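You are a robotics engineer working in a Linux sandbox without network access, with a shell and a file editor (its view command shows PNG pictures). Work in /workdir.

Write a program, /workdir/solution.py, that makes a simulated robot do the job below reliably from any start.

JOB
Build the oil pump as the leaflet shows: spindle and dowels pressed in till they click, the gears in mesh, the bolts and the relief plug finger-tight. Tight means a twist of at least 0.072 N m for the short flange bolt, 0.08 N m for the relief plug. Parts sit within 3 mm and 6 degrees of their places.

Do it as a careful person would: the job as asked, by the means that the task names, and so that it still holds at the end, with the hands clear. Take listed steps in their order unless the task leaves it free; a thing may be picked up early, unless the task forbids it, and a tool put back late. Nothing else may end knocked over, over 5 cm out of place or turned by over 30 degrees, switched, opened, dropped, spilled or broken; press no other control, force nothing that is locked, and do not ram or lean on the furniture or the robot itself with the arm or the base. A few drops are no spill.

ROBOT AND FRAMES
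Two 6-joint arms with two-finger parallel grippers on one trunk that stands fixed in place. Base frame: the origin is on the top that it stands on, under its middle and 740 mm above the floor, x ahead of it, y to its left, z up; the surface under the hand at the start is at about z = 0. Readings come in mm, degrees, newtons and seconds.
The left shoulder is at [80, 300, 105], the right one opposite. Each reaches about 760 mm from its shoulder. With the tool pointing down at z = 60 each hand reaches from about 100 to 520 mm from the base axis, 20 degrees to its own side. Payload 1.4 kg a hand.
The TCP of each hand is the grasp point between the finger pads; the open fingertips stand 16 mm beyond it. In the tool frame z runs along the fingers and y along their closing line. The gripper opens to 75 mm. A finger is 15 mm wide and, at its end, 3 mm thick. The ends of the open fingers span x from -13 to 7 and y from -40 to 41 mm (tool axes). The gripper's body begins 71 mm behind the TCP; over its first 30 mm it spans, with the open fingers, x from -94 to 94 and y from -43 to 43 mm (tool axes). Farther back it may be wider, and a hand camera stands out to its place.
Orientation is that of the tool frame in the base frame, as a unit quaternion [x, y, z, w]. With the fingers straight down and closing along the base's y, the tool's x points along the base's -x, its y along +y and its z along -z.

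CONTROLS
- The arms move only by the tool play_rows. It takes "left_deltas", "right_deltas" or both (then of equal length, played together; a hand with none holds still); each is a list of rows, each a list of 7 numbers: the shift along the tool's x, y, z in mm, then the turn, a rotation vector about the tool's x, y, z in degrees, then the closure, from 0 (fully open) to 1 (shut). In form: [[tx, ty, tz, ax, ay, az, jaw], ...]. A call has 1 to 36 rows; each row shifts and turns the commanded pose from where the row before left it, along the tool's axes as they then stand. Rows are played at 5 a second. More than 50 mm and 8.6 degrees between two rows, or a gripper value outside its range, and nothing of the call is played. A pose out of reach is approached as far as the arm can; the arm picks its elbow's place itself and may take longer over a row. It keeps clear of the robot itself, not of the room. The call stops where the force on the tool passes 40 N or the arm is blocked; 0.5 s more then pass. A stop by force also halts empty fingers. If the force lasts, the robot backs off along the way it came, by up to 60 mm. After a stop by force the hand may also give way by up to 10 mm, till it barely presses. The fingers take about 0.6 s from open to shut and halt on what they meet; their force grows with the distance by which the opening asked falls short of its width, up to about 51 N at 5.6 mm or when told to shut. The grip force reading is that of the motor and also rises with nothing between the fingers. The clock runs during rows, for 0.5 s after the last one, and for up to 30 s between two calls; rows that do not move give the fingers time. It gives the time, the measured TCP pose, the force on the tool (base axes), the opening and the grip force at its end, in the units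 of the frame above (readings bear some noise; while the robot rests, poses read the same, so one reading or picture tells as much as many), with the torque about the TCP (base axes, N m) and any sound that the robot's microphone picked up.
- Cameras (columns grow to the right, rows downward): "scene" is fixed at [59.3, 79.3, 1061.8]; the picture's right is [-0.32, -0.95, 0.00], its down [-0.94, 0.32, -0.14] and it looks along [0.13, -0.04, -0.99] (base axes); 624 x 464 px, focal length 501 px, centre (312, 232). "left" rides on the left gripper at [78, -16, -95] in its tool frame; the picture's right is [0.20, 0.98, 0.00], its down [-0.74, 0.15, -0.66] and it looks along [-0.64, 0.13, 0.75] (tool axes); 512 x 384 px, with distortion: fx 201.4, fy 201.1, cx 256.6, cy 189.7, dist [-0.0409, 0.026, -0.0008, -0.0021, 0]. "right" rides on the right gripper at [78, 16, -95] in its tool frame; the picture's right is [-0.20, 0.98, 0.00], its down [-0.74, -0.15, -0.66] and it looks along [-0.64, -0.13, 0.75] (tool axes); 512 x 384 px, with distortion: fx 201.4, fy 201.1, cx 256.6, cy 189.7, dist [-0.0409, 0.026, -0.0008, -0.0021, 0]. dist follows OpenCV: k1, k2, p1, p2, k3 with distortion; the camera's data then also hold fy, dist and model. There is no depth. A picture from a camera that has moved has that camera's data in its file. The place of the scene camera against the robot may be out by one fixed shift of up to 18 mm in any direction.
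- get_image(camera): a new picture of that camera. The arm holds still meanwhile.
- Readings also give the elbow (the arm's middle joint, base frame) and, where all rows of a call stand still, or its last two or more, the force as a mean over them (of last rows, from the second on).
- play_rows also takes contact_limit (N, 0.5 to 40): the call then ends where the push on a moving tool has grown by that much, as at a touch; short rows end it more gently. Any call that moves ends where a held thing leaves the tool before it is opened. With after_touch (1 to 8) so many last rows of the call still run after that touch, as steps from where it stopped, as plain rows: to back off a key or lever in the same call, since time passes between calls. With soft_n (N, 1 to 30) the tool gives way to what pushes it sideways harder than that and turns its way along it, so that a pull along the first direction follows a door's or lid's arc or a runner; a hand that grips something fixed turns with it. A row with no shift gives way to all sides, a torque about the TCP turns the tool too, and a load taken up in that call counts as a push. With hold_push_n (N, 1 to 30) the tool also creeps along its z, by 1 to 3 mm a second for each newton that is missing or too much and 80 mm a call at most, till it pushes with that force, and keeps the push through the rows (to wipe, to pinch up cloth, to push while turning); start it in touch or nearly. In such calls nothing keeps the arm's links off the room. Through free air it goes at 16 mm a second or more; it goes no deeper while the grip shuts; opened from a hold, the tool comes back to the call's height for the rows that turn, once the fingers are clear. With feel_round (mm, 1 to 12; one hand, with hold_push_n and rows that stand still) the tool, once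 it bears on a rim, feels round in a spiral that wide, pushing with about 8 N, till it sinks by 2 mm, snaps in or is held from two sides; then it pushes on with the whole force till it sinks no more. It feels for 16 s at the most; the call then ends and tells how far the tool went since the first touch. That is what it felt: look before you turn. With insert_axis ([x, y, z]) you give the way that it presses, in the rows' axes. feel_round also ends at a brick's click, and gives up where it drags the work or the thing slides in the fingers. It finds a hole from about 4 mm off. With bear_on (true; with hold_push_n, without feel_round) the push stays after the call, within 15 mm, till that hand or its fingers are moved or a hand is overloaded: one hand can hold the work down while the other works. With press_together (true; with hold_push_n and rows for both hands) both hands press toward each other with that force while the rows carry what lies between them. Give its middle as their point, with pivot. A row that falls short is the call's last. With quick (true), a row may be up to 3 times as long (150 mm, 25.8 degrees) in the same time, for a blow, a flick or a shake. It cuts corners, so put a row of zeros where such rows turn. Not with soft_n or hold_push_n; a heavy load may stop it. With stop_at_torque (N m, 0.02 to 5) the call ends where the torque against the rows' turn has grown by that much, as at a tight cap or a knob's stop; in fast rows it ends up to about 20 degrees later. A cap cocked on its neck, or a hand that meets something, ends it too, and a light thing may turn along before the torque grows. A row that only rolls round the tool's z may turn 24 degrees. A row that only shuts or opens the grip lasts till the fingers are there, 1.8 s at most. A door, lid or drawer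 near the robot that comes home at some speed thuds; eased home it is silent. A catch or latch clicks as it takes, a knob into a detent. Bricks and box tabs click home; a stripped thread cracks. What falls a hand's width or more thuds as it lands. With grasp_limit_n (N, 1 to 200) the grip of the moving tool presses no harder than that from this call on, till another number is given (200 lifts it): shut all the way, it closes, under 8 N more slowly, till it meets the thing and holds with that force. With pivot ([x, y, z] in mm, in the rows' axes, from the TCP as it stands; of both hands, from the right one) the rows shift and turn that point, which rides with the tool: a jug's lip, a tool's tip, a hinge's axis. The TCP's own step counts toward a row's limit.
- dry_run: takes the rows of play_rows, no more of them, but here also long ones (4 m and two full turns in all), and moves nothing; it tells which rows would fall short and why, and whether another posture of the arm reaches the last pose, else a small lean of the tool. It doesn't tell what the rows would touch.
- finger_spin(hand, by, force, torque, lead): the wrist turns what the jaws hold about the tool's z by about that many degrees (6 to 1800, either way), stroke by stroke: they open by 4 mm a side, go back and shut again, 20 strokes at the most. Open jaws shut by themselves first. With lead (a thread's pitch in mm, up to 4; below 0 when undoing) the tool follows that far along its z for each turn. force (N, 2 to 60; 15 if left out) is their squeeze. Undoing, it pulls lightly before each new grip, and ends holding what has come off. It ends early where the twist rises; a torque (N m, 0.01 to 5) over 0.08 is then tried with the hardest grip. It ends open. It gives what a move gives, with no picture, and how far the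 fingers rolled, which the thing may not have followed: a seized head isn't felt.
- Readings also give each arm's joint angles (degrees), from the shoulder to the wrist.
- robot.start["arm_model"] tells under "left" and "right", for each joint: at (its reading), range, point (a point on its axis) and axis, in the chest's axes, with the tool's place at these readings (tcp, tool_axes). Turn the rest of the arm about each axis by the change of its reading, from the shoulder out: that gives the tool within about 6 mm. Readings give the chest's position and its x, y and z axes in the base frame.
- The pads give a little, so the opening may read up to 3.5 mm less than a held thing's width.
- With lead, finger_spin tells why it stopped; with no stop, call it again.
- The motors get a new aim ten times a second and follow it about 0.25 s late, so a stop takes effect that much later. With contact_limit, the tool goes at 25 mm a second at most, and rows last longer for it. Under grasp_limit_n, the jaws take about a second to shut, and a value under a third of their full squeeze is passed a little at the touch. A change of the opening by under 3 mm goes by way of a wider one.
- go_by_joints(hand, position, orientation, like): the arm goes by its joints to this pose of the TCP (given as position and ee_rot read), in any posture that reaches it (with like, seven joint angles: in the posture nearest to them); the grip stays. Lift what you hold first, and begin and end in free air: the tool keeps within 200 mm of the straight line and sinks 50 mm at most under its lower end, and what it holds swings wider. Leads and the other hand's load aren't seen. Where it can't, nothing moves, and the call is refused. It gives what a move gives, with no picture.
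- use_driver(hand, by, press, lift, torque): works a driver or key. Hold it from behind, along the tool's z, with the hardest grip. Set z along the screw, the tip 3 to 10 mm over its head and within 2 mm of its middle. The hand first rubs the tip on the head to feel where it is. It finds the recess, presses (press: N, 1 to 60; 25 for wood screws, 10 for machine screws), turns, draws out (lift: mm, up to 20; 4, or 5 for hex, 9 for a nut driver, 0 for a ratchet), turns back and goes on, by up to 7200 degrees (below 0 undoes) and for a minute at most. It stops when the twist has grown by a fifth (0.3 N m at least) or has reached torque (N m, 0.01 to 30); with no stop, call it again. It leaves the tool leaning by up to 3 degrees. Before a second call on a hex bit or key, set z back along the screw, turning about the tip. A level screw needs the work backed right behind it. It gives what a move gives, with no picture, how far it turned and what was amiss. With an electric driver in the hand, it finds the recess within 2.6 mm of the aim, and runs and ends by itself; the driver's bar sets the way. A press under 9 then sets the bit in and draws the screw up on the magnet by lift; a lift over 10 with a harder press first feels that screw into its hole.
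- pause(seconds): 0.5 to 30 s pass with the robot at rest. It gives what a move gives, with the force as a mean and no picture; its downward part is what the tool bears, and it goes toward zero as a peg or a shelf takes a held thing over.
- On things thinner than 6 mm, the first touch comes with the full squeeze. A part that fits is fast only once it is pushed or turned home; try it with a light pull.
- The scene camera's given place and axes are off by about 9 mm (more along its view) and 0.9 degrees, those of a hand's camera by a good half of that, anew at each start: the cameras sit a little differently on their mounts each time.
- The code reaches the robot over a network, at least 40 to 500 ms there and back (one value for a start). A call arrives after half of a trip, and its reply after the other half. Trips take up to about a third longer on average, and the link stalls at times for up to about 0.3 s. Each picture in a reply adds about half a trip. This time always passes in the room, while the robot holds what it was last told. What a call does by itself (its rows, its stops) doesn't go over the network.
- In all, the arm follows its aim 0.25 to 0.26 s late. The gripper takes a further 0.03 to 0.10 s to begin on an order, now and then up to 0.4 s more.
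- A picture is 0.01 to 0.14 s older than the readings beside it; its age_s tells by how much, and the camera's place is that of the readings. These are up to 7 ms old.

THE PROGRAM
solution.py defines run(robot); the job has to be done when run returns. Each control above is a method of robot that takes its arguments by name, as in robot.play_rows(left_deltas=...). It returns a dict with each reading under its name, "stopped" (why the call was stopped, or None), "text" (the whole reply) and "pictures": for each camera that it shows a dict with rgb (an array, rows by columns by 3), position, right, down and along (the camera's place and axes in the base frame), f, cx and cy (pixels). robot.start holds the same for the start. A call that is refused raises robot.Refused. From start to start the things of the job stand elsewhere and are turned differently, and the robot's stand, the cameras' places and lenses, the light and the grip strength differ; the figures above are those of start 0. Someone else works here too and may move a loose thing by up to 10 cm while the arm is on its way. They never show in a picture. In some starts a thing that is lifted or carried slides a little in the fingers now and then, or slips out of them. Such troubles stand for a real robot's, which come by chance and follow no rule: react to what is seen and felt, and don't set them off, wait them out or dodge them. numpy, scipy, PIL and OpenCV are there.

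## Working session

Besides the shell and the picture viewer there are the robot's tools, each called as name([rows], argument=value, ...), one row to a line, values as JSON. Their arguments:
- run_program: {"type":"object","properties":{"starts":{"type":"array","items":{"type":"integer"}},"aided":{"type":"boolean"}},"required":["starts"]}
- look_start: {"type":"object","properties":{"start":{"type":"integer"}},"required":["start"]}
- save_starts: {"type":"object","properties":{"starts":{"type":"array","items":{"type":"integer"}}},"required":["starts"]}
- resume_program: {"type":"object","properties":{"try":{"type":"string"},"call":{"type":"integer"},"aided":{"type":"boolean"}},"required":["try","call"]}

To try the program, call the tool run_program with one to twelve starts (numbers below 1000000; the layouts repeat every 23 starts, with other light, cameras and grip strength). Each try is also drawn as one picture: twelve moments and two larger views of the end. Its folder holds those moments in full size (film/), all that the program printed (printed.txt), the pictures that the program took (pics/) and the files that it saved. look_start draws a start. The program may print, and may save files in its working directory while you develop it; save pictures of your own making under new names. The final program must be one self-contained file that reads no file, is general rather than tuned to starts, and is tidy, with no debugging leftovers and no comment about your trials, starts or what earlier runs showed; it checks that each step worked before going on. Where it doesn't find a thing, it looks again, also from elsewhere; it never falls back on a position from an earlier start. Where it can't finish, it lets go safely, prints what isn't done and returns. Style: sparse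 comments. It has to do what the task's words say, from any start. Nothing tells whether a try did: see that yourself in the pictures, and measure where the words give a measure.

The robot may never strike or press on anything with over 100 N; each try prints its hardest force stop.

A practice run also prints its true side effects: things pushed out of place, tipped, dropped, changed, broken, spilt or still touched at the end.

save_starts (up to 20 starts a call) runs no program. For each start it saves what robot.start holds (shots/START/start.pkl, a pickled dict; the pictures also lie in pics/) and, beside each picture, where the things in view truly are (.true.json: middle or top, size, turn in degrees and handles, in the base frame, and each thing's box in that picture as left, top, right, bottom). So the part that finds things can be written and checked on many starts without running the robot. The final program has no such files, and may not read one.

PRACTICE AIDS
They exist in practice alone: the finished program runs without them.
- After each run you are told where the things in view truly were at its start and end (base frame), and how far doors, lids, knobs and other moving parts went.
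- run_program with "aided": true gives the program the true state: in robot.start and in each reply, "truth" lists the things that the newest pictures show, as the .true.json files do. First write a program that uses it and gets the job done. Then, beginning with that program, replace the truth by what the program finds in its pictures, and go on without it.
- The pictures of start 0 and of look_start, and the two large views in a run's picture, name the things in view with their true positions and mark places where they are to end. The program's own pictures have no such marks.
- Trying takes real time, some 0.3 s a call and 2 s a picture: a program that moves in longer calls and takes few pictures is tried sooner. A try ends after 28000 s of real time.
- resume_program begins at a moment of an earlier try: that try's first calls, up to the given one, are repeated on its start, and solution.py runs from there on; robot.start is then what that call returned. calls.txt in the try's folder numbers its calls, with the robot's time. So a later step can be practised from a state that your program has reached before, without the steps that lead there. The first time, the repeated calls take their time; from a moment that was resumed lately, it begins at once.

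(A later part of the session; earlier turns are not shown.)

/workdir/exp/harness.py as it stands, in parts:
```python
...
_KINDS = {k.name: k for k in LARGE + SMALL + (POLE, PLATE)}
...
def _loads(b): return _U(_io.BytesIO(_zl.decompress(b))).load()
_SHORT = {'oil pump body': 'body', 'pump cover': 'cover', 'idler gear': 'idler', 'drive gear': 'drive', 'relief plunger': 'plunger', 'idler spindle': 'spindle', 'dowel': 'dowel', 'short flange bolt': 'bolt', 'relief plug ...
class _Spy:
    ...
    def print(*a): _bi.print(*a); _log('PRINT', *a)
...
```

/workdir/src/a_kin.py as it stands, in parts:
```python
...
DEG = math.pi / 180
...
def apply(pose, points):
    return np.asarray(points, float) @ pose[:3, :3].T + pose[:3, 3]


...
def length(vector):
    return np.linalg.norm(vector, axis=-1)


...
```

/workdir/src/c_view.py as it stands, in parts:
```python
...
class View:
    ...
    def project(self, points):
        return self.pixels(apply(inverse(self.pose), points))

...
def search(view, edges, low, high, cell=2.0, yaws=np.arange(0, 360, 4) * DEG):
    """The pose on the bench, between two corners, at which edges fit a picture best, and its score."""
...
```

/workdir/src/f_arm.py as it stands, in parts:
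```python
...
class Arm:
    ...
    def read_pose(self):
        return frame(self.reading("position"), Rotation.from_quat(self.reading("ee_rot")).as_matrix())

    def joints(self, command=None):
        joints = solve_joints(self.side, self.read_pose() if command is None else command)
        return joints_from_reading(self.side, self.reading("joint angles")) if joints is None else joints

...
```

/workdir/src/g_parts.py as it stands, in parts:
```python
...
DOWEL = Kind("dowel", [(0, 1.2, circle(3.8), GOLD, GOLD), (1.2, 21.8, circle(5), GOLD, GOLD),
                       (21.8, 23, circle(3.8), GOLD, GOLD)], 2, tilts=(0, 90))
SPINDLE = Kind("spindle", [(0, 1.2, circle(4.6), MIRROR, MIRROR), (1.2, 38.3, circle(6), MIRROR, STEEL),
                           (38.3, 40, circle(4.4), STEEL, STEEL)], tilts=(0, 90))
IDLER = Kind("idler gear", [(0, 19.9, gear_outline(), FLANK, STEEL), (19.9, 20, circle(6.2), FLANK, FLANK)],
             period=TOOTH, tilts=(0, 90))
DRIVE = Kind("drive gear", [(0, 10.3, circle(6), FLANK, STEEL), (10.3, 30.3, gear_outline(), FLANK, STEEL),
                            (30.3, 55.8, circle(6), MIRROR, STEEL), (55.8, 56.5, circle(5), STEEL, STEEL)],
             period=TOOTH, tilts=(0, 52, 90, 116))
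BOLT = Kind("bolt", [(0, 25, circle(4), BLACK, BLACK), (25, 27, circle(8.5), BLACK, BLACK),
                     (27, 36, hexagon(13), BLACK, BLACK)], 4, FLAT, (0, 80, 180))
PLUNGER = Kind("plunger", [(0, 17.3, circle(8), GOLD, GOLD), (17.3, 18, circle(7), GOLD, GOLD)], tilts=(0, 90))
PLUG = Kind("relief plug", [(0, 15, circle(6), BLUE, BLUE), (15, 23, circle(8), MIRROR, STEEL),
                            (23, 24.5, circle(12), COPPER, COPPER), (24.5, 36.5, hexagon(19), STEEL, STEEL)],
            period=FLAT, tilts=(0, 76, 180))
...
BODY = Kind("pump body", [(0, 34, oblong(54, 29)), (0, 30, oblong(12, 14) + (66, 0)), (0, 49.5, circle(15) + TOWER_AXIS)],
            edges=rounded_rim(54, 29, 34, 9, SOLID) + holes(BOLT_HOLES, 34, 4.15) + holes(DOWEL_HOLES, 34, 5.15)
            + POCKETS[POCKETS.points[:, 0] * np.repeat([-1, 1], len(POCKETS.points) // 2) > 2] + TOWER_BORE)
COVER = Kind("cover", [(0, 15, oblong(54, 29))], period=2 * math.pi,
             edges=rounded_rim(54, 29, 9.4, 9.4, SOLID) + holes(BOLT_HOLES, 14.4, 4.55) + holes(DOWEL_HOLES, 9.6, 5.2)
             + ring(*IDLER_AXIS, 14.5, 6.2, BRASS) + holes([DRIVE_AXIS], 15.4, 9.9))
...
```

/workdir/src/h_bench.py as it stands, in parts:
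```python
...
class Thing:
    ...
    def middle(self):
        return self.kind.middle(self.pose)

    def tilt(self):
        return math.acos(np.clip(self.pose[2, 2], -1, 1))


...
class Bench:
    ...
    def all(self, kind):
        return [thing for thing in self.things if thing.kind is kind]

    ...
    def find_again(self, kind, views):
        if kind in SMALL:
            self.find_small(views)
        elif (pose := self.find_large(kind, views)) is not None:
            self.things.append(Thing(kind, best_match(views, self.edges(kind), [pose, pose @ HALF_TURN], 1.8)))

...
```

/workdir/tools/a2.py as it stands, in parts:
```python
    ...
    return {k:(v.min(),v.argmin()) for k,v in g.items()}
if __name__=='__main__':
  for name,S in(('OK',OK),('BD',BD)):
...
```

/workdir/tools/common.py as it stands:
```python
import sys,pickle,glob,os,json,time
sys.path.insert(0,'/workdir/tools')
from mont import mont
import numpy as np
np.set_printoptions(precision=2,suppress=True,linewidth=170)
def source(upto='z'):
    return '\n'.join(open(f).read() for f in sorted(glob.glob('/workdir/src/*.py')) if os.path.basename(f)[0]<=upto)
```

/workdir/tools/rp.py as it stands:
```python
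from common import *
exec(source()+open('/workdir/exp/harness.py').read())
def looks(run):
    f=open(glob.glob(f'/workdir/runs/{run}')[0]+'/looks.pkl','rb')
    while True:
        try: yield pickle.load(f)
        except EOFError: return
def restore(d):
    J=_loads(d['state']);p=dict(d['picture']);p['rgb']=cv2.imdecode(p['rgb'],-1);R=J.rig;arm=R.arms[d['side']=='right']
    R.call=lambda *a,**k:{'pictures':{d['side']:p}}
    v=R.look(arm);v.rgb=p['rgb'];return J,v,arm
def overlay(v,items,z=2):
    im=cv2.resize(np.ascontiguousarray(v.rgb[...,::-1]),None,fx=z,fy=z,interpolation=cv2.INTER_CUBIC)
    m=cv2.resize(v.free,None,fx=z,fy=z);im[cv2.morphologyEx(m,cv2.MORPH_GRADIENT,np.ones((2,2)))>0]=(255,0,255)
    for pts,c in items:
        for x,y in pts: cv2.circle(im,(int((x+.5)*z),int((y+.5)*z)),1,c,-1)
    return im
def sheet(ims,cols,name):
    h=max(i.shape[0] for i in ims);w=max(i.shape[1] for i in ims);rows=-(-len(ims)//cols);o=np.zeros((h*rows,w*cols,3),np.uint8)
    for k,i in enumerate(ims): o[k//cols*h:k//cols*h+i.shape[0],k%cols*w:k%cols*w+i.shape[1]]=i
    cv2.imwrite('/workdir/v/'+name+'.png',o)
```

View /workdir/v/p1.png

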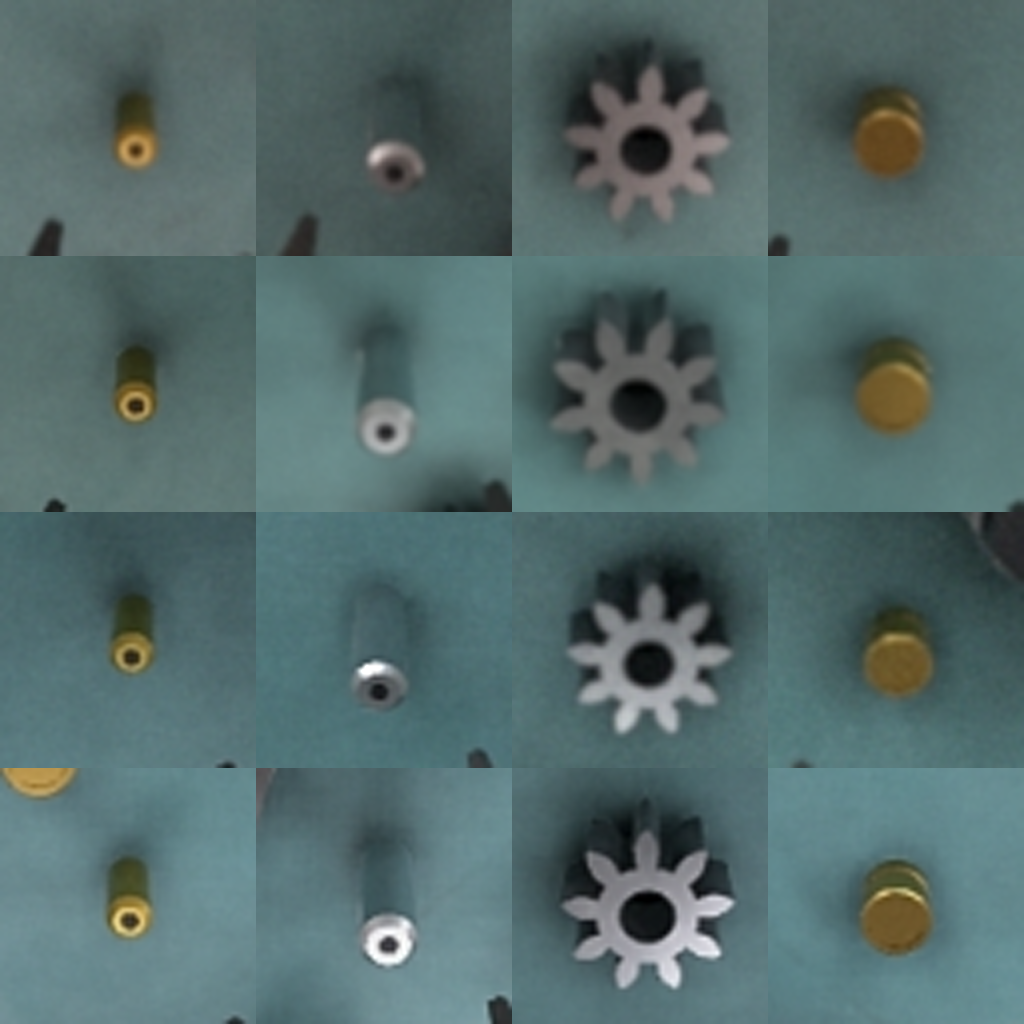

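```bash
cd /workdir/tools && cat > m1.py <<'E'
exec(open('/workdir/tools/rp.py').read())
for s in (3,4,5,6,7,8,9,10,15,16):
    M=[];Q=[]
    for d in looks(f'024_start{s}'):
        J=_loads(d['state']);arm=J.rig.arms[d['side']=='right']
        M.append((d['n'],length(arm.read_pose()[:3,3]-arm.command[:3,3])));Q.append((arm.joints()-arm.joints(arm.command))/DEG)
    M=np.array(M);Q=np.array(Q);print(s,'med %.1f'%np.median(M[:,1]),'early',Q[:16].mean(0),Q[:16].std(0),'late',Q[16:].mean(0),Q[16:].std(0),[(int(n),round(m)) for n,m in M if m>5])
E
python m1.py
```

```text
3 med 2.5 early [-0.03 -0.14  0.28 -0.03  0.01  0.09] [0.32 0.4  0.54 0.35 0.26 0.44] late [-0.03 -0.03  0.06 -0.15  0.06  0.04] [0.33 0.37 0.5  0.35 0.25 0.35] [(7, 5), (38, 5), (45, 5), (230, 5)]
4 med 1.7 early [ 0.05  0.03  0.05 -0.05  0.06  0.04] [0.28 0.35 0.46 0.36 0.3  0.39] late [-0.03 -0.04  0.07 -0.01  0.07  0.03] [0.18 0.38 0.44 0.29 0.23 0.24] [(195, 6), (217, 6)]
5 med 2.1 early [ 0.11 -0.08  0.14 -0.16 -0.01 -0.14] [0.28 0.33 0.43 0.32 0.25 0.37] late [-0.18 -0.11  0.15 -0.1   0.11  0.15] [0.27 0.38 0.4  0.36 0.27 0.35] [(572, 5)]
6 med 2.8 early [ 0.04 -0.2   0.22  0.05 -0.01 -0.11] [0.37 0.43 0.64 0.43 0.27 0.44] late [ 0.07 -0.21  0.18 -0.08  0.13  0.02] [0.39 0.47 0.58 0.41 0.21 0.42] [(58, 5), (141, 6), (488, 7), (491, 5), (503, 5), (704, 6), (791, 6), (820, 5), (823, 5), (844, 5), (901, 5), (907, 5), (922, 6), (943, 5), (975, 5), (992, 5), (1050, 7), (1077, 5), (1115, 5), (1127, 7), (1130, 5)]
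7 med 2.1 early [ 0.03 -0.01 -0.1   0.1   0.02 -0.  ] [0.24 0.33 0.39 0.31 0.23 0.3 ] late [-0.05 -0.03  0.04  0.01 -0.05  0.01] [0.25 0.54 0.67 0.44 0.28 0.28] [(277, 5), (282, 5), (302, 7), (361, 7), (411, 5)]
8 med 2.0 early [ 0.03  0.04 -0.03  0.05  0.03 -0.04] [0.17 0.29 0.42 0.35 0.26 0.31] late [-0.01  0.    0.12 -0.13 -0.   -0.03] [0.24 0.3  0.45 0.35 0.32 0.31] [(547, 5), (594, 6)]
9 med 2.0 early [-0.16 -0.02 -0.05  0.12  0.06  0.12] [0.23 0.27 0.33 0.32 0.29 0.33] late [-0.02 -0.1   0.01 -0.11 -0.01  0.07] [0.27 0.44 0.5  0.51 0.34 0.36] [(157, 6), (193, 6), (307, 5), (324, 7), (625, 7), (635, 6)]
10 med 2.0 early [ 0.05 -0.07  0.19 -0.12  0.01 -0.01] [0.34 0.31 0.38 0.33 0.26 0.5 ] late [-0.06  0.05 -0.09  0.09  0.04  0.04] [0.22 0.43 0.71 0.46 0.19 0.28] [(187, 5), (215, 6)]
15 med 1.9 early [-0.11  0.15 -0.14  0.06  0.01  0.08] [0.26 0.3  0.37 0.29 0.24 0.42] late [-0.04 -0.1   0.15 -0.05  0.04  0.03] [0.21 0.37 0.44 0.33 0.2  0.23] []
16 med 1.6 early [-0.05  0.01  0.04  0.01  0.1   0.07] [0.19 0.3  0.37 0.26 0.2  0.38] late [-0.05 -0.13  0.17 -0.16  0.13  0.1 ] [0.16 0.35 0.38 0.31 0.18 0.27] []
```

```bash
cd /workdir/tools && python sm.py 024 | cut -c1-250; cat sm.py a11.py | head -50; python a11.py 024 drive cover relief | cut -c1-220
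```

```text
3 |do |do |sp |id |dr |co |bo |bo  w5 |bo |bo |pl |re
4 |do |do  w1 |sp |id  w2 |dr  w1 |co |bo |bo |bo |bo |pl |re
5 |do |do |sp |id |dr |co |bo |bo |bo |bo |pl |re
6 |do |do |sp |id |dr |co |bo  w1 |bo |bo |bo |pl
7 |do |do |sp |id |dr |co  w8X  w14X  w12X |bo |bo |bo |bo |pl |re
8 |do |do |sp |id |dr |co |bo  w1 |bo |bo |bo |pl |re
9 |do |do |sp |id |dr  w1 |co |bo  w2 |bo |bo |bo |pl |re
10 |do |do |sp |id |dr  w1 |co  w1 |bo  w4 |bo |bo  w3 |bo
11 |do |do |sp
14 |do |do |sp |id |dr |co
15 |do |do  w1 |sp  w6X |id |dr |co |bo |bo  w7 |bo |bo  w5 |pl |re  w8X  w8X  w8X  w8X  w8X  w7
16 |do |do |sp |id |dr |co  w1 |bo |bo |bo |bo |pl  w1 |re
import sys,re,glob
for f in sorted(glob.glob(f'/workdir/runs/{sys.argv[1]}_start*/out.txt'),key=lambda f:int(re.findall(r'start(\d+)',f)[0])):
    out=[];w=0;tilt='';sl='';k=''
    for l in open(f):
        if l.startswith('=== STEP'): k=l.split()[3];out.append('|'+k[:2])
        m=re.search(r'measure_load hold\((\S+) (\S+) (\S+) s(\S+) .*-> hold\((\S+) (\S+) (\S+) s(\S+) ',l)
        if m: v=list(map(float,m.groups()));sl='%+.1f,%+.1f'%(v[4]-v[0],v[7]-v[3]) if len(sys.argv)>2 else ''
        if l.startswith(' . wiggle'): w+=1
        if re.match(r'( \.|!) (slide_in|press_in)',l): out.append('%s%s%s'%(sl,' w%d'%w if w else '','X' if l[0]=='!' else ''));w=0
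    print(re.findall(r'start(\d+)',f)[0],' '.join(filter(None,out)))
import sys,re,glob
want=sys.argv[2].split(',')
for f in sorted(glob.glob(f'/workdir/runs/{sys.argv[1]}_start*/out.txt'),key=lambda f:int(re.findall(r'start(\d+)',f)[0])):
    seq=[]
    for l in open(f):
        if l.startswith('=== STEP'): k=l.split()[3];k={'relief':'plug'}.get(k,k)
        m=re.search(r'-> hold\((\S+) (\S+) (\S+) ',l)
        if m: hz=float(m.group(3))-16
        if ' PIC ' in l: seq=[]
        m=re.search(r'[LR](\d+) tip (\S+) (\S+) (\S+) .* F \S+ \S+ (\S+) ',l)
        if m and 'k' in dir() and 'hz' in dir():
            if int(m.group(1)) in (9,10): seq=[];continue
            t=re.findall(k+r'\(\S+ z(\d+)',l)
            seq.append('%s%.1f/%s%s%s'%('w' if m.group(1)=='13' else '',float(m.group(4))-hz,m.group(5),'(%s)'%max(t) if t else '','*' if 'heard' in l else ''))
        if re.match(r'( \.|!) (slide_in|press_in)',l) and k in want: print(re.findall(r'start(\d+)',f)[0],k[:3],' '.join(seq[:9]))
3 dri 18.9/-1(17) 10.3/-1(8) 4.9/4(3) 4.9/4
4 dri 25.8/0(24) 25.6/2 w16.2/-1(13) 5.7/2(3)
5 dri 19.8/-0(18) 11.6/-1(10) 4.6/2(3)
6 dri 13.6/-2(13) 3.6/-0(3)
7 dri 16.4/-1(17) 8.6/-1(10) 2.6/1(4)
8 dri 13.8/-0(13) 4.1/1(4) 3.8/2(3)
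9 dri 16.9/-0(14) 9.6/-1(7) 5.9/4(3) 5.9/4 w5.6/3
10 dri 18.3/-2(16) 10.4/-1(8) 5.6/0(3) 5.5/2 w5.5/2(3)
14 dri 17.9/-1(16) 9.4/-2(8) 4.8/2(3) 4.8/2
15 dri 18.2/-0(18) 9.9/-1(10) 3.3/1(3)
16 dri 19.0/-2(18) 11.0/-1(10) 4.1/1(3)
```

```bash
cd /workdir/tools && python a11.py 024 cover,plug,bolt | cut -c1-170 | awk 'length>62 || /cov|plu/' | head -50; grep -n -A22 "STEP 11" ../runs/024_start15/out.txt | cut -c1-200 | tail -14
```

```text
3 cov 53.0/-2(52) 44.3/1(44) 35.0/1(34) 34.8/2
3 bol 50.1/6(49) 49.9/8 w50.2/3 w50.1/4 w50.1/4(49) w50.2/3 w43.1/-1(41) 34.3/1(33) 32.8/5(32)
3 plu 44.9/-0(44) 37.1/0(37) 31.0/2(31)
4 cov 55.4/-2(55) 47.1/-2(47) 39.7/-1(39) 34.5/2(34) 34.5/1
4 plu 44.3/0(46) 36.2/1(38) 31.6/1(33)
5 cov 55.4/-1(55) 47.0/-2(46) 38.3/-2(38) 34.8/-0(34) 34.8/1
5 plu 46.3/-0(46) 37.7/-0(37) 30.8/3(31)
6 cov 55.6/-1(56) 46.1/-2(46) 37.5/-2(37) 33.9/1(34)
7 cov 49.4/-2(44) 40.2/-1(35) 39.1/5(34) w39.1/1 w39.0/0 w38.9/2 w39.0/2(34) w39.1/2 w38.9/3(34)
7 cov 63.3/2 w63.3/2 w63.5/2(59) w63.6/2(59) w63.5/3(58) w63.8/2(58) w52.3/-1(48) 38.8/-1 38.6/4(34)
7 cov 63.2/4 w63.3/2(58) w63.2/3 w63.1/1(58) w54.0/-1(49) 39.6/-4(35) 38.8/4(34) w38.8/2 w38.8/1(34)
7 cov 57.5/-1(57) 49.3/-1(49) 44.2/1(44) 37.8/-1(37) 35.0/-1(34) 35.0/-0
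7 plu 40.6/-1(41) 30.3/1(31)
8 cov 54.7/-2(54) 46.1/-2(45) 37.5/-1(36) 35.1/2(34) 35.1/2
8 plu 43.3/-1(42) 35.1/0(34) 31.7/2(31) 31.7/2
9 cov 51.4/-2(51) 37.9/-0(38) 34.4/0(34) 34.4/2
9 bol 48.2/1(49) 47.9/4 w48.0/2 w44.4/0(45) 37.0/-1(37) 31.0/-1(32)
9 plu 45.5/-1(45) 38.3/0(38) 31.2/1(31)
10 cov 60.2/1(60) 60.1/3 w56.0/-2(55) 49.1/-2(48) 44.6/-0(44) 38.9/-1(38) 35.1/2(34) 35.1/-0
10 bol 48.5/3(49) 48.4/4 w48.6/2(49) w48.4/1 w48.1/3(49) w42.4/-0(43) 35.2/-1(36) 31.1/1(32) 31.0/1(32)
10 bol 47.9/3(49) 47.7/6 w47.7/3(49) w47.8/2 w43.1/-1(44) 34.0/-0(35) 30.5/4(32)
15 cov 53.9/-1(54) 45.3/-2(45) 35.7/-2(36) 33.8/1(34)
15 bol 48.8/3(49) 48.3/5 w48.4/4 w48.3/2 w48.4/4 w48.3/4 w48.4/3 w48.3/1(49) w42.6/-1(42)
15 bol 46.9/4(49) 46.5/6 w46.6/1(49) w46.8/3(49) w46.5/3(49) w46.8/2(49) w40.7/-0(43) 33.2/1(36) 30.3/0(33)
15 plu 47.0/1(49) 46.3/4 w46.4/2 w46.7/2 w46.5/1 w46.5/2 w46.6/1(49) w46.7/0 w46.9/1
15 plu 46.8/2(49) 46.1/6 w46.4/2(49) w46.3/2(49) w46.5/2 w46.5/2 w46.5/1 w46.4/3(49) w46.4/3
15 plu 46.9/3(49) 46.3/6 w46.4/3(49) w46.2/2 w46.3/2 w46.4/2 w46.4/2 w46.4/1(49) w46.7/2(49)
15 plu 47.5/2(50) 46.5/4(49) w46.5/2 w46.7/2 w46.5/2 w46.6/2 w46.7/2(49) w46.8/2 w46.8/2
15 plu 47.3/4 46.8/6 w47.2/3 w47.1/2 w47.0/2 w46.9/2 w46.8/2 w47.0/1 w46.9/1
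15 plu 47.3/2 46.7/5 w46.8/2 w46.7/1 w46.8/2 w46.9/3 w46.6/1 w46.8/1 w40.1/-0(42)
16 cov 54.1/-0(53) 45.5/-1(44) 37.7/-0(36) 35.7/3(34) 35.7/3 w35.1/2(34)
16 plu 44.9/0(46) 36.8/-1(38) 30.0/1(31)
694- . choose_grasp relief plug [relief plug<244.1 -201.7 0.0 y44.4 t0.0>] -> [[100.09 right <245.5 -203.1 44.5 y-45.6 t0.0> <-2.0 0.0 44.5 y-90.0 t0.0>] ] (1.9s)
695-  618 1195s R3 tip 244.3 -204.1 73.7 y-46 miss 0.2 -2.4 -2.3 F 1 0 0 M-0.02 w45.8/0 
696-  620 1198s R12 tip 244.7 -204.1 27.2 y-45 miss 0.6 -2.4 -1.3 F -0 -0 -0 M-0.02 w45.8/0 
697-  621 1201s R9 tip 244.3 -203.1 27.4 y-45 miss 0.2 -1.4 -1.1 F -1 -1 -1 M0.01 w45.8/0 
698-  622 1204s R9 tip 244.1 -202.6 27.8 y-46 miss -0.0 -1.0 -0.7 F 0 0 -0 M-0.01 w45.8/0 
699-  623 1206s R1 tip 244.3 -203.1 27.9 y-45 miss 0.1 -1.4 -0.6 F 0 -0 -0 M-0.03 w18.2/59 plug(257,-205 z0..37 y-17 t0)
700-  624 1208s R8 tip 244.5 -203.6 101.9 y-45 miss 0.1 -0.7 -2.0 F 2 1 -0 M0.02 w18.2/59 plug(258,-206 z74..111 y-17 t0)
701- . pick_up relief plug -> right (4.1s)
702-> set_down right relief plug
703-  626 1213s R19 tip 110.5 -82.2 101.5 y180 miss 1.5 -2.2 -2.3 F -1 -0 -1 M0.01 w17.9/59 plug(122,-83 z73..110 y-151 t1)
704-  628 PIC right 
705- . measure_load hold(-3.1 0.0 43.9 s-0.1 y-89.8) -> hold(-3.2 -0.3 45.0 s-2.7 y-89.8) (0.1s)
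706-  629 1218s R13 tip 111.0 -81.3 38.8 y180 miss 0.8 -1.5 -1.2 F -1 -1 -1 M0.01 w17.9/59 plug(122,-82 z10..48 y-151 t2)
707-  630 1219s R3 tip 111.1 -81.2 34.4 y180 miss 0.9 -1.4 0.4 F 1 0 -0 M-0.01 w17.9/60 plug(122,-82 z6..43 y-151 t2)
```

```bash
cd /workdir/tools && cat > m2.py <<'E'
import re,glob,numpy as np
np.set_printoptions(precision=2,suppress=True)
A=[]
for f in sorted(glob.glob('/workdir/runs/024_start*/out.txt')):
    prev=None;k=''
    for l in open(f):
        if l.startswith('=== STEP'): k=l.split()[3]
        m=re.search(r'([LR])(\d+) tip (\S+) (\S+) (\S+) y\S+ miss (\S+) (\S+) (\S+) F \S+ \S+ (\S+) M\S+ w(\S+)/(\S+)',l)
        if not m: prev=None;continue
        cur=(m.group(1),int(m.group(2)),*map(float,m.groups()[2:]))
        if prev and prev[1] in (9,10,13,14) and 3<=cur[1]<=6 and cur[-1]>30 and 3<prev[4]-cur[4]<16 and np.hypot(cur[2]-prev[2],cur[3]-prev[3])<5 and (prev[4]<45 or k=='relief'):
            r=np.array(cur[2:4])-(60,300 if cur[0]=='L' else -300);d=np.hypot(*r);r/=d;t=r[::-1]*(-1,1)
            a,b=np.array(prev[5:7]),np.array(cur[5:7]);A.append((d,a@r,a@t,(b-a)@r,(b-a)@t,cur[7]))
        prev=cur
A=np.array(A);A=A[A[:,0].argsort()]
for c in np.array_split(A,4): print(len(c),c.mean(0),c.std(0))
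E
python m2.py
```

```text
7 [221.63  -0.52  -0.45   0.15  -0.01   0.01] [12.02  0.56  0.58  0.75  0.17  0.75]
7 [300.6    0.13  -0.01   0.49   0.07   1.74] [18.47  0.77  0.45  0.57  0.35  0.57]
7 [370.58  -0.34  -0.19   0.3   -0.1    3.37] [2.82 0.23 0.69 0.43 0.4  0.55]
7 [399.95  -0.08   0.16  -0.01   0.11   1.04] [19.    0.28  0.55  0.66  0.17  2.5 ]
```

```bash
cd /workdir/tools && python a11.py 024 dowel,spindle | cut -c1-130; grep -h -m1 "heard" ../runs/024_start3/out.txt | cut -c1-250;  cat ../runs/024_start*/out.txt | grep -o "heard[^']*" | sed 's/[0-9.]\+/N/g' | sort | uniq -c
```

```text
3 dow 30.9/1(33) 29.2/3(31) 25.7/8(28) 20.8/12(23)*
3 dow 32.1/3(33) 29.4/3(31) 26.1/8(28) 21.1/10(23)*
3 spi 12.1/2(11) 10.5/1(10) 7.1/7(7) 3.0/13(3)*
4 dow 32.1/2(33) 29.0/1(31) 25.7/6(28) 23.8/9(27) 19.1/13(23)*
4 dow 34.4/2(34) w32.5/1(32) 31.2/2(31) 28.0/4(29) 25.5/8(27) 20.6/11(23)*
4 spi 10.5/2(12) 9.5/3(11) 5.9/8(7) 1.2/11(3)*
5 dow 30.9/2(32) 28.5/2(30) 26.1/8(27) 21.4/10(23)*
5 dow 31.3/3(32) 29.8/3(30) 26.7/6(28) 22.0/11(23)*
5 spi 11.5/2(12) 10.4/3(10) 7.3/6(8) 1.9/9(3)*
6 dow 31.6/2(31) 29.1/4(29) 27.3/8(28) 22.2/10(23)*
6 dow 32.0/1(32) 30.2/2(30) 26.8/4(27) 22.3/8(23)*
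6 spi 12.7/1(12) 11.3/3(11) 7.9/4(8) 2.4/9(3)*
7 dow 31.5/1(32) 29.8/2(31) 26.6/6(28) 21.4/13(23)*
7 dow 31.6/2(33) 28.6/3(31) 25.3/6(28) 21.0/7(25) 19.6/13(24)*
7 spi 11.8/0(12) 10.6/2(11) 7.3/5(8) 2.1/10(3)*
8 dow 31.8/3(33) 28.8/3(30) 25.2/9(27) 20.6/14(23)*
8 dow 30.9/1(32) 29.4/3(31) 26.0/6(28) 24.4/10(27) 20.7/13(23)*
8 spi 12.0/3(11) 9.5/3(9) 7.1/7(7) 2.7/12(3)*
9 dow 32.1/1(33) 29.7/2(31) 25.9/7(27) 21.2/17(23)*
9 dow 31.9/4(31) 29.7/3(30) 27.2/8(27) 22.8/12(23)*
9 spi 10.7/1(12) 8.8/3(10) 5.2/8(7) 0.6/14(3)*
10 dow 30.7/3(31) 29.3/1(30) 26.4/5(28) 21.5/6(23)*
10 dow 32.6/1(33) 31.0/2(31) 27.5/7(28) 22.2/10(23)*
10 spi 12.1/2(12) 10.6/1(11) 7.3/5(8) 3.1/6(4)*
11 dow 31.0/2(32) 28.5/3(30) 26.6/9(28) 22.3/12(23)*
11 dow 31.4/3(32) 30.1/3(30) 27.5/6(28) 22.4/10(23)*
14 dow 31.6/2(32) 30.3/2(30) 27.0/9(27) 22.8/14(23)*
14 dow 31.9/3(32) 30.7/4(31) 27.4/8(28) 22.7/10(23)*
14 spi 11.7/2(12) 9.7/2(10) 7.0/8(7) 2.3/15(3)*
15 dow 33.3/3(34) 30.1/2(31) 25.9/9(27) 20.7/12(23)*
15 dow 30.7/2(34) 30.3/4 29.6/9 28.9/11 28.3/16(34) 27.2/20 26.2/24(34) w30.3/5 30.4/3
15 spi 14.3/5(14) w14.2/4 14.3/3 13.3/10 12.4/13 w14.1/5(14) 14.1/4 13.5/10 12.9/13(14)
15 spi 12.1/2(11) 9.4/4(9) 6.6/8(7) 2.0/9(3)*
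16 dow 30.2/2(31) 28.1/2(29) 24.2/6(26) 22.3/16(24)*
16 dow 31.7/2(32) 29.9/3(30) 27.1/7(28) 22.0/10(23)*
16 spi 9.4/1(12) 6.8/3(10) 3.7/9(7) -1.0/11(3)*
  76 140s L4 tip 345.2 338.6 37.0 y-75 miss 10.4 -0.2 18.0 F 0 1 12 M0.01 w8.5/56 ## None ['heard: snap'] dowel(339,336 z23..46 y72 t1)
     35 heard: snap
```

```bash
cd /workdir/runs && for s in 3 7 8 9 10; do echo "-- $s"; grep -E "PIC|find_again|choose_grasp|TROUBLE|locate" 024_start$s/out.txt | grep -B5 -A4 "find_again" | cut -c1-175 | head -24; done
```

```text
-- 3
  70 PIC left 
 . locate hold(-1.5 0.2 32.2 s0.3 y-29.9) pump body<339.8 292.0 0.0 y-95.7 t0.0> -> <340.2 292.7 0.2 y-95.4 t0.0> (0.2s)
  82 PIC left 
  85 PIC left 
  88 PIC left 
 . find_again dowel [  ] -> None (2.5s)
 . choose_grasp dowel [dowel<121.9 431.8 5.0 y-1.8 t90.0>] -> [[304.04 left <136.9 431.3 17.0 y178.2 t0.0> <15.0 0.0 12.0 y-74.4 t90.0>] ] (3.0s)
  92 PIC left 
 . locate  dowel<121.9 431.8 5.0 y-1.8 t90.0> -> None (0.1s)
! pick_up dowel TROUBLE it is no longer where it was
! fit dowel 0 TROUBLE it is no longer where it was
  95 PIC left 
  98 PIC left 
 . find_again dowel [ ] -> None (9.5s)
 . choose_grasp dowel [dowel<145.9 431.1 0.0 y14.2 t0.0>] -> [[8.52 left <147.6 430.1 31.0 y-30.8 t0.0> <-2.0 0.0 31.0 y-45.0 t0.0>] ] (0.2s)
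  102 PIC left 
 . locate  dowel<145.9 431.1 0.0 y14.2 t0.0> -> <145.9 431.9 0.0 y17.7 t0.0> (0.1s)
 . choose_grasp dowel [dowel<145.9 431.9 0.0 y17.7 t0.0>] -> [[8.51 left <147.6 431.0 31.0 y-27.3 t0.0> <-2.0 0.0 31.0 y-45.0 t0.0>] ] (0.2s)
--
! choose_grasp bolt [bolt<216.5 317.6 36.0 y177.7 t0.0>] TROUBLE no hand can take it where it is
! pick_up bolt TROUBLE no hand can take it where it is
! fit bolt 0 TROUBLE no hand can take it where it is
  432 PIC left 
  435 PIC left 
-- 7
! pick_up drive gear TROUBLE it is no longer where it was
! fit drive gear 0 TROUBLE it is no longer where it was
  180 PIC right 
  183 PIC right 
  186 PIC right 
 . find_again drive gear [  ] -> None (7.2s)
 . choose_grasp drive gear [drive gear<310.1 -0.2 19.2 y-140.3 t90.0>] -> [[147.10 right <265.7 -37.1 26.4 y-140.3 t44.0> <-36.5 0.0 45.3 y-0.0 t46.0>] ] (0.6s)
  190 PIC right 
 . locate  drive gear<310.1 -0.2 19.2 y-140.3 t90.0> -> <322.3 12.1 19.2 y-141.4 t90.0> (0.1s)
 . choose_grasp drive gear [drive gear<322.3 12.1 19.2 y-141.4 t90.0>] -> [[144.03 right <277.1 -23.9 26.4 y-141.4 t44.0> <-36.5 0.0 45.3 y0.0 t46.0>] ] (0.5s)
-- 8
  316 PIC right 
 . locate hold(-3.8 -0.2 43.3 s-2.2 y-150.0) pump body<277.1 -122.0 0.0 y127.4 t0.0> -> <277.6 -122.4 -0.3 y127.3 t0.0> (0.2s)
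  362 PIC right 
  365 PIC right 
  368 PIC right 
 . find_again bolt [  ] -> None (11.8s)
 . choose_grasp bolt [bolt<292.8 -364.0 4.0 y-66.6 t80.0>] -> [[133.86 right <304.7 -391.4 19.9 y113.4 t30.0> <17.9 0.0 28.7 y-180.0 t50.0>] ] (0.6s)
  372 PIC right 
 . locate  bolt<292.8 -364.0 4.0 y-66.6 t80.0> -> None (0.1s)
! pick_up bolt TROUBLE it is no longer where it was
! fit bolt 0 TROUBLE it is no longer where it was
  375 PIC right 
  378 PIC right 
  381 PIC right 
 . find_again bolt [  ] -> None (15.9s)
 . choose_grasp bolt [bolt<293.3 -365.4 0.0 y29.8 t0.0> bolt<336.1 -412.1 0.0 y-4.9 t0.0>] -> [[36.58 right <292.2 -367.1 45.3 y-120.2 t0.0> <-2.0 0.0 45.3 y-150.0 t0.0>] ] (0
  385 PIC right 
 . locate  bolt<293.3 -365.4 0.0 y29.8 t0.0> -> <293.4 -364.8 0.0 y29.9 t0.0> (0.1s)
 . choose_grasp bolt [bolt<293.4 -364.8 0.0 y29.9 t0.0>] -> [[36.35 right <292.4 -366.5 45.3 y-120.1 t0.0> <-2.0 0.0 45.3 y-150.0 t0.0>] ] (0.2s)
--
 . choose_grasp relief plug [relief plug<116.4 -195.7 0.0 y46.3 t0.0>] -> [[29.71 right <114.5 -196.3 44.5 y-163.7 t0.0> <-2.0 0.0 44.5 y150.0 t0.0>] ] (0.4s)
  538 PIC right plug(186,-241 z-10..31 y-122 t76)
 . locate  relief plug<116.4 -195.7 0.0 y46.3 t0.0> -> None (0.1s)
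! pick_up relief plug TROUBLE it is no longer where it was
-- 9
! pick_up relief plug TROUBLE the fingers missed it
! fit relief plug 0 TROUBLE the fingers missed it
  625 PIC left 
  628 PIC left 
  631 PIC left 
 . find_again relief plug [  ] -> None (15.7s)
 . choose_grasp relief plug [relief plug<408.0 43.8 6.1 y-18.7 t76.0>] -> [[305.09 left <428.1 36.9 23.9 y161.3 t0.0> <21.3 0.0 17.8 y180.0 t76.0>] ] (0.6s)
  635 PIC left 
 . locate  relief plug<408.0 43.8 6.1 y-18.7 t76.0> -> <411.8 43.4 6.1 y-18.8 t76.0> (0.1s)
 . choose_grasp relief plug [relief plug<411.8 43.4 6.1 y-18.8 t76.0>] -> [[303.79 left <431.9 36.5 23.9 y161.2 t0.0> <21.3 0.0 17.8 y-180.0 t76.0>] ] (1.1s)
-- 10
! pick_up bolt TROUBLE it slipped from the fingers
! fit bolt 0 TROUBLE it slipped from the fingers
  482 PIC right 
  485 PIC right 
  488 PIC right 
 . find_again bolt [  ] -> None (7.9s)
! choose_grasp bolt [bolt<484.7 -92.8 4.0 y48.2 t80.0>] TROUBLE no hand can take it where it is
! pick_up bolt TROUBLE no hand can take it where it is
! fit bolt 1 TROUBLE no hand can take it where it is
  491 PIC right 
  494 PIC right 
  497 PIC right 
 . find_again bolt [  ] -> None (14.1s)
! choose_grasp bolt [bolt<492.0 -87.2 36.0 y-157.4 t0.0>] TROUBLE no hand can take it where it is
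! pick_up bolt TROUBLE no hand can take it where it is
! fit bolt 2 TROUBLE no hand can take it where it is
  500 PIC right 
  503 PIC right 
  506 PIC right 
 . find_again bolt [  ] -> None (8.8s)
! choose_grasp bolt [bolt<504.7 -62.8 4.0 y-118.8 t80.0>] TROUBLE no hand can take it where it is
! pick_up bolt TROUBLE no hand can take it where it is
! fit bolt 3 TROUBLE no hand can take it where it is
  509 PIC right 
```

```bash
cd /workdir/tools && cat > fa.py <<'E'
# find_again events: events(run) yields (job, kind, views, truth list)
exec(open('/workdir/tools/rp.py').read())
import re
TN={'oil pump body':BODY,'pump cover':COVER,'idler gear':IDLER,'drive gear':DRIVE,'relief plunger':PLUNGER,'idler spindle':SPINDLE,'dowel':DOWEL,'short flange bolt':BOLT,'relief plug':PLUG}
def events(run,limit=99):
    ev=[];cur=[]
    for l in open(f'/workdir/runs/{run}/out.txt'):
        if ' PIC ' in l: cur.append(int(l.split()[0]))
        elif l.startswith(' . find_again'): ev.append((re.search(r'find_again (.*?) \[',l).group(1),cur));cur=[]
        elif l[0] in '!>T' or l.startswith(' .'): cur=[]
    ev=[e for e in ev if 0<len(e[1])<=5][:limit];want={n for e in ev for n in e[1]};D={d['n']:d for d in looks(run) if d['n'] in want}
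    for name,ns in ev:
        R=[restore(D[n]) for n in ns];truth={(t['name'],*t['centre']):t for n in ns for t in D[n]['truth'] or []}
        for n,r in zip(ns,R): r[1].n=n
        yield R[-1][0],_KINDS[name],[r[1] for r in R],[t for t in truth.values() if TN.get(t['name']) is _KINDS[name]]
def crop(v,c,items,half=45,z=2.5):
    im=overlay(v,items,z);im=cv2.copyMakeBorder(im,400,400,400,400,cv2.BORDER_CONSTANT);x,y=(np.clip(c,0,(512,384))*z+400).astype(int);h=int(half*z);im=im[y-h:y+h,x-h:x+h].copy();cv2.putText(im,str(v.n),(3,14),0,.5,(0,0,255),1);return im
if __name__=='__main__':
    ims=[]
    for run in sys.argv[1:]:
        run,lim=run.split(':')
        for J,kind,vs,truth in events(run,int(lim)):
            t0=time.time();J.bench.find_again(kind,vs);f=J.bench.all(kind)
            print(run,[v.n for v in vs],[(t.middle().round(),round(t.tilt()/DEG)) for t in f],[(t['centre'],t['tilt']) for t in truth],'%.0fs'%(time.time()-t0))
            if f: ims+=([crop(v,v.project(f[0].middle()),[(v.project(apply(f[0].pose,kind.corners[::3])),(0,255,255))],z=2) for v in vs]+[np.zeros((9,9,3),np.uint8)]*3)[:3]
    sheet(ims,9,'fa')
E
python fa.py 024_start3:4 024_start7:1 024_start8:3 024_start9:1 024_start10:3
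```

```text
024_start3 [82, 85, 88] [(array([133., 431.,   5.]), 90)] [([141.0, 431.0, 12.0], 0), ([339.0, 336.0, 35.0], 0)] 2s
024_start3 [95, 98] [(array([146., 431.,  12.]), 0)] [([141.0, 431.0, 12.0], 0), ([339.0, 336.0, 35.0], 0)] 7s
024_start3 [432, 435] [(array([220., 315.,  18.]), 0)] [([317.0, 335.0, 42.0], 0), ([357.0, 331.0, 42.0], 0), ([214.0, 315.0, 18.0], 0), ([348.0, 253.0, 42.0], 0)] 5s
024_start7 [180, 183, 186] [(array([288., -18.,  19.]), 90)] [([288.0, -22.0, 18.0], 90)] 5s
024_start8 [362, 365, 368] [(array([ 300., -380.,    7.]), 80)] [([337.0, -407.0, 18.0], 0), ([313.0, -138.0, 42.0], 0), ([235.0, -99.0, 42.0], 0), ([294.0, -360.0, 18.0], 0)] 9s
024_start8 [375, 378, 381] [(array([ 293., -365.,   18.]), 0), (array([ 336., -412.,   18.]), 0)] [([337.0, -407.0, 18.0], 0), ([313.0, -138.0, 42.0], 0), ([235.0, -99.0, 42.0], 0), ([294.0, -360.0, 18.0], 0)] 13s
024_start9 [625, 628, 631] [(array([425.,  38.,  10.]), 76)] [([443.0, 42.0, 10.0], 76)] 12s
024_start10 [482, 485, 488] [(array([496., -80.,   7.]), 80)] [([323.0, 44.0, 42.0], 0), ([276.0, -30.0, 42.0], 0), ([343.0, 10.0, 42.0], 0), ([487.0, -81.0, 7.0], 80)] 8s
024_start10 [491, 494, 497] [(array([492., -87.,  18.]), 180)] [([323.0, 44.0, 42.0], 0), ([276.0, -30.0, 42.0], 0), ([343.0, 10.0, 42.0], 0), ([487.0, -81.0, 7.0], 80)] 12s
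024_start10 [500, 503, 506] [(array([496., -78.,   7.]), 80)] [([323.0, 44.0, 42.0], 0), ([276.0, -30.0, 42.0], 0), ([343.0, 10.0, 42.0], 0), ([487.0, -81.0, 7.0], 80)] 8s
```

View /workdir/v/fa.png

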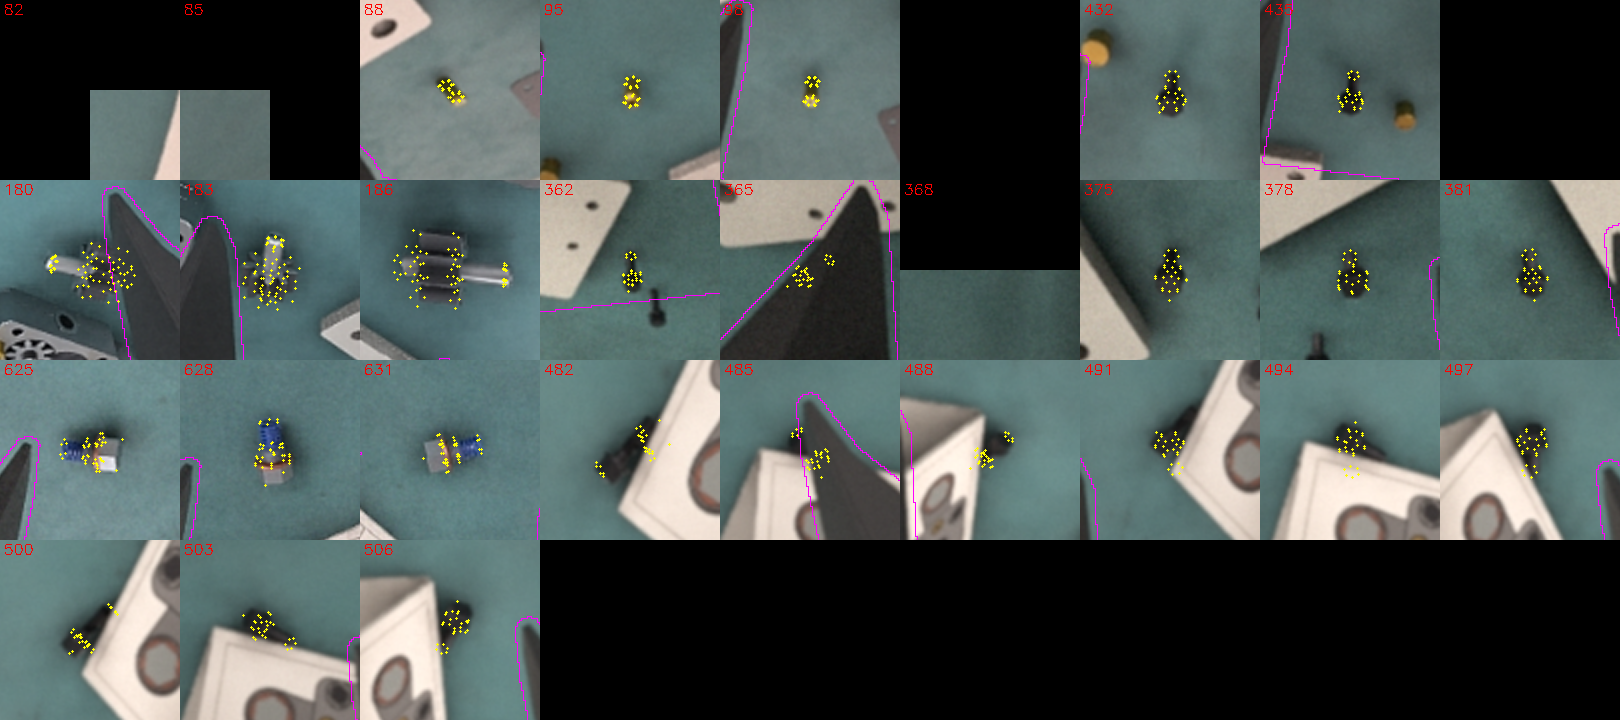

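```bash
cd /workdir/runs && grep -h THINGS 024_start*/out.txt | grep -o "MISSING.*"; ls -d 024_start*| tr '\n' ' '; grep -n -B14 -A1 -m1 "doesn't get to its place" 024_start9/out.txt | cut -c1-200; cat 024_start*/out.txt | grep DRY | cut -d' ' -f4- | sed 's/[0-9.]\+/N/g' | cut -c1-150| sort | uniq -c | sort -rn | head
```

```text
MISSING []
MISSING []
MISSING ['parts holder']
MISSING []
MISSING []
MISSING ['dowel']
MISSING []
MISSING []
MISSING []
MISSING []
MISSING ['bolt']
MISSING []
024_start10 024_start11 024_start14 024_start15 024_start16 024_start3 024_start4 024_start5 024_start6 024_start7 024_start8 024_start9 166-PRINT spindle: the left hand has to come another way
167-> fit spindle 0
168-> pick_up spindle
169- . choose_grasp spindle [spindle<104.8 374.0 0.0 y12.3 t0.0>] -> [[53.23 left <105.7 374.0 45.1 y177.3 t10.0> <-7.0 0.0 44.6 y164.8 t10.0>] ] (0.7s)
170-  133 202s L19 tip 112.7 372.3 75.8 y177 miss -0.4 -1.3 -0.2 F -1 -0 0 M0.04 w31.6/0 
171-  135 PIC left 
172- . locate  spindle<104.8 374.0 0.0 y12.3 t0.0> -> <105.2 371.4 0.0 y18.3 t0.0> (0.1s)
173- . choose_grasp spindle [spindle<105.2 371.4 0.0 y18.3 t0.0>] -> [[47.20 left <106.0 371.4 45.1 y-176.7 t10.0> <-7.0 0.0 44.6 y164.8 t10.0>] ] (0.7s)
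174-  137 204s L3 tip 112.9 370.9 74.3 y-177 miss -0.5 -0.9 -1.7 F -1 0 1 M-0.01 w31.6/0 
175-  139 207s L12 tip 102.5 376.6 31.5 y-179 miss -2.7 5.2 2.5 F -1 3 3 M-0.20 w31.6/0 
176-  140 208s L9 tip 102.5 376.6 31.5 y-179 miss -2.7 5.2 2.5 F -0 3 3 M-0.17 w31.6/0 ## None ["left hand out of reach, approached as far as the arm can: row 1 (row 1: the arm would meet the robot's 
177-  141 209s L9 tip 102.5 376.6 31.5 y-179 miss -2.7 5.2 2.5 F 0 4 3 M-0.20 w31.6/0 ## None ["left hand out of reach, approached as far as the arm can: row 1 (row 1: the arm would meet the robot's b
178-  142 210s L9 tip 102.5 376.6 31.5 y-179 miss -2.7 5.2 2.5 F 0 3 3 M-0.19 w31.6/0 ## None ["left hand out of reach, approached as far as the arm can: row 1 (row 1: the arm would meet the robot's b
179-  143 211s L9 tip 102.5 376.6 31.5 y-179 miss -2.7 5.2 2.5 F -0 3 3 M-0.20 w31.6/0 ## None ["left hand out of reach, approached as far as the arm can: row 1 (row 1: the arm would meet the robot's 
180:! pick_up spindle TROUBLE the left hand doesn't get to its place
181-! fit spindle 0 TROUBLE the left hand doesn't get to its place
     23 DRY left hand would fall short: row N, N (row N: the arm would meet the robot's body; short by N mm and N degrees; no clear posture reaches the last p
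      7 DRY left hand would fall short: row N (row N: the arm would meet the robot's body; short by N mm and N degrees; no clear posture reaches the last pose
      3 DRY right hand would fall short: row N (row N: joint N at its end (N is at the shoulder); short by N mm and N degrees; no clear posture reaches the la
      2 DRY right hand would fall short: row N (row N: the arm would meet the robot's body; short by N mm and N degrees; no clear posture reaches the last pos
      1 DRY right hand would fall short: row N, N (row N: the arm would meet the robot's body; short by N mm and N degrees; no clear posture reaches the last 
      1 DRY right hand would fall short: row N, N (row N: joint N at its end (N is at the shoulder); short by N mm and N degrees; no clear posture reaches the
      1 DRY left hand would fall short: row N (row N: joint N at its end (N is at the shoulder); short by N mm and N degrees; another posture of the arm reach
```

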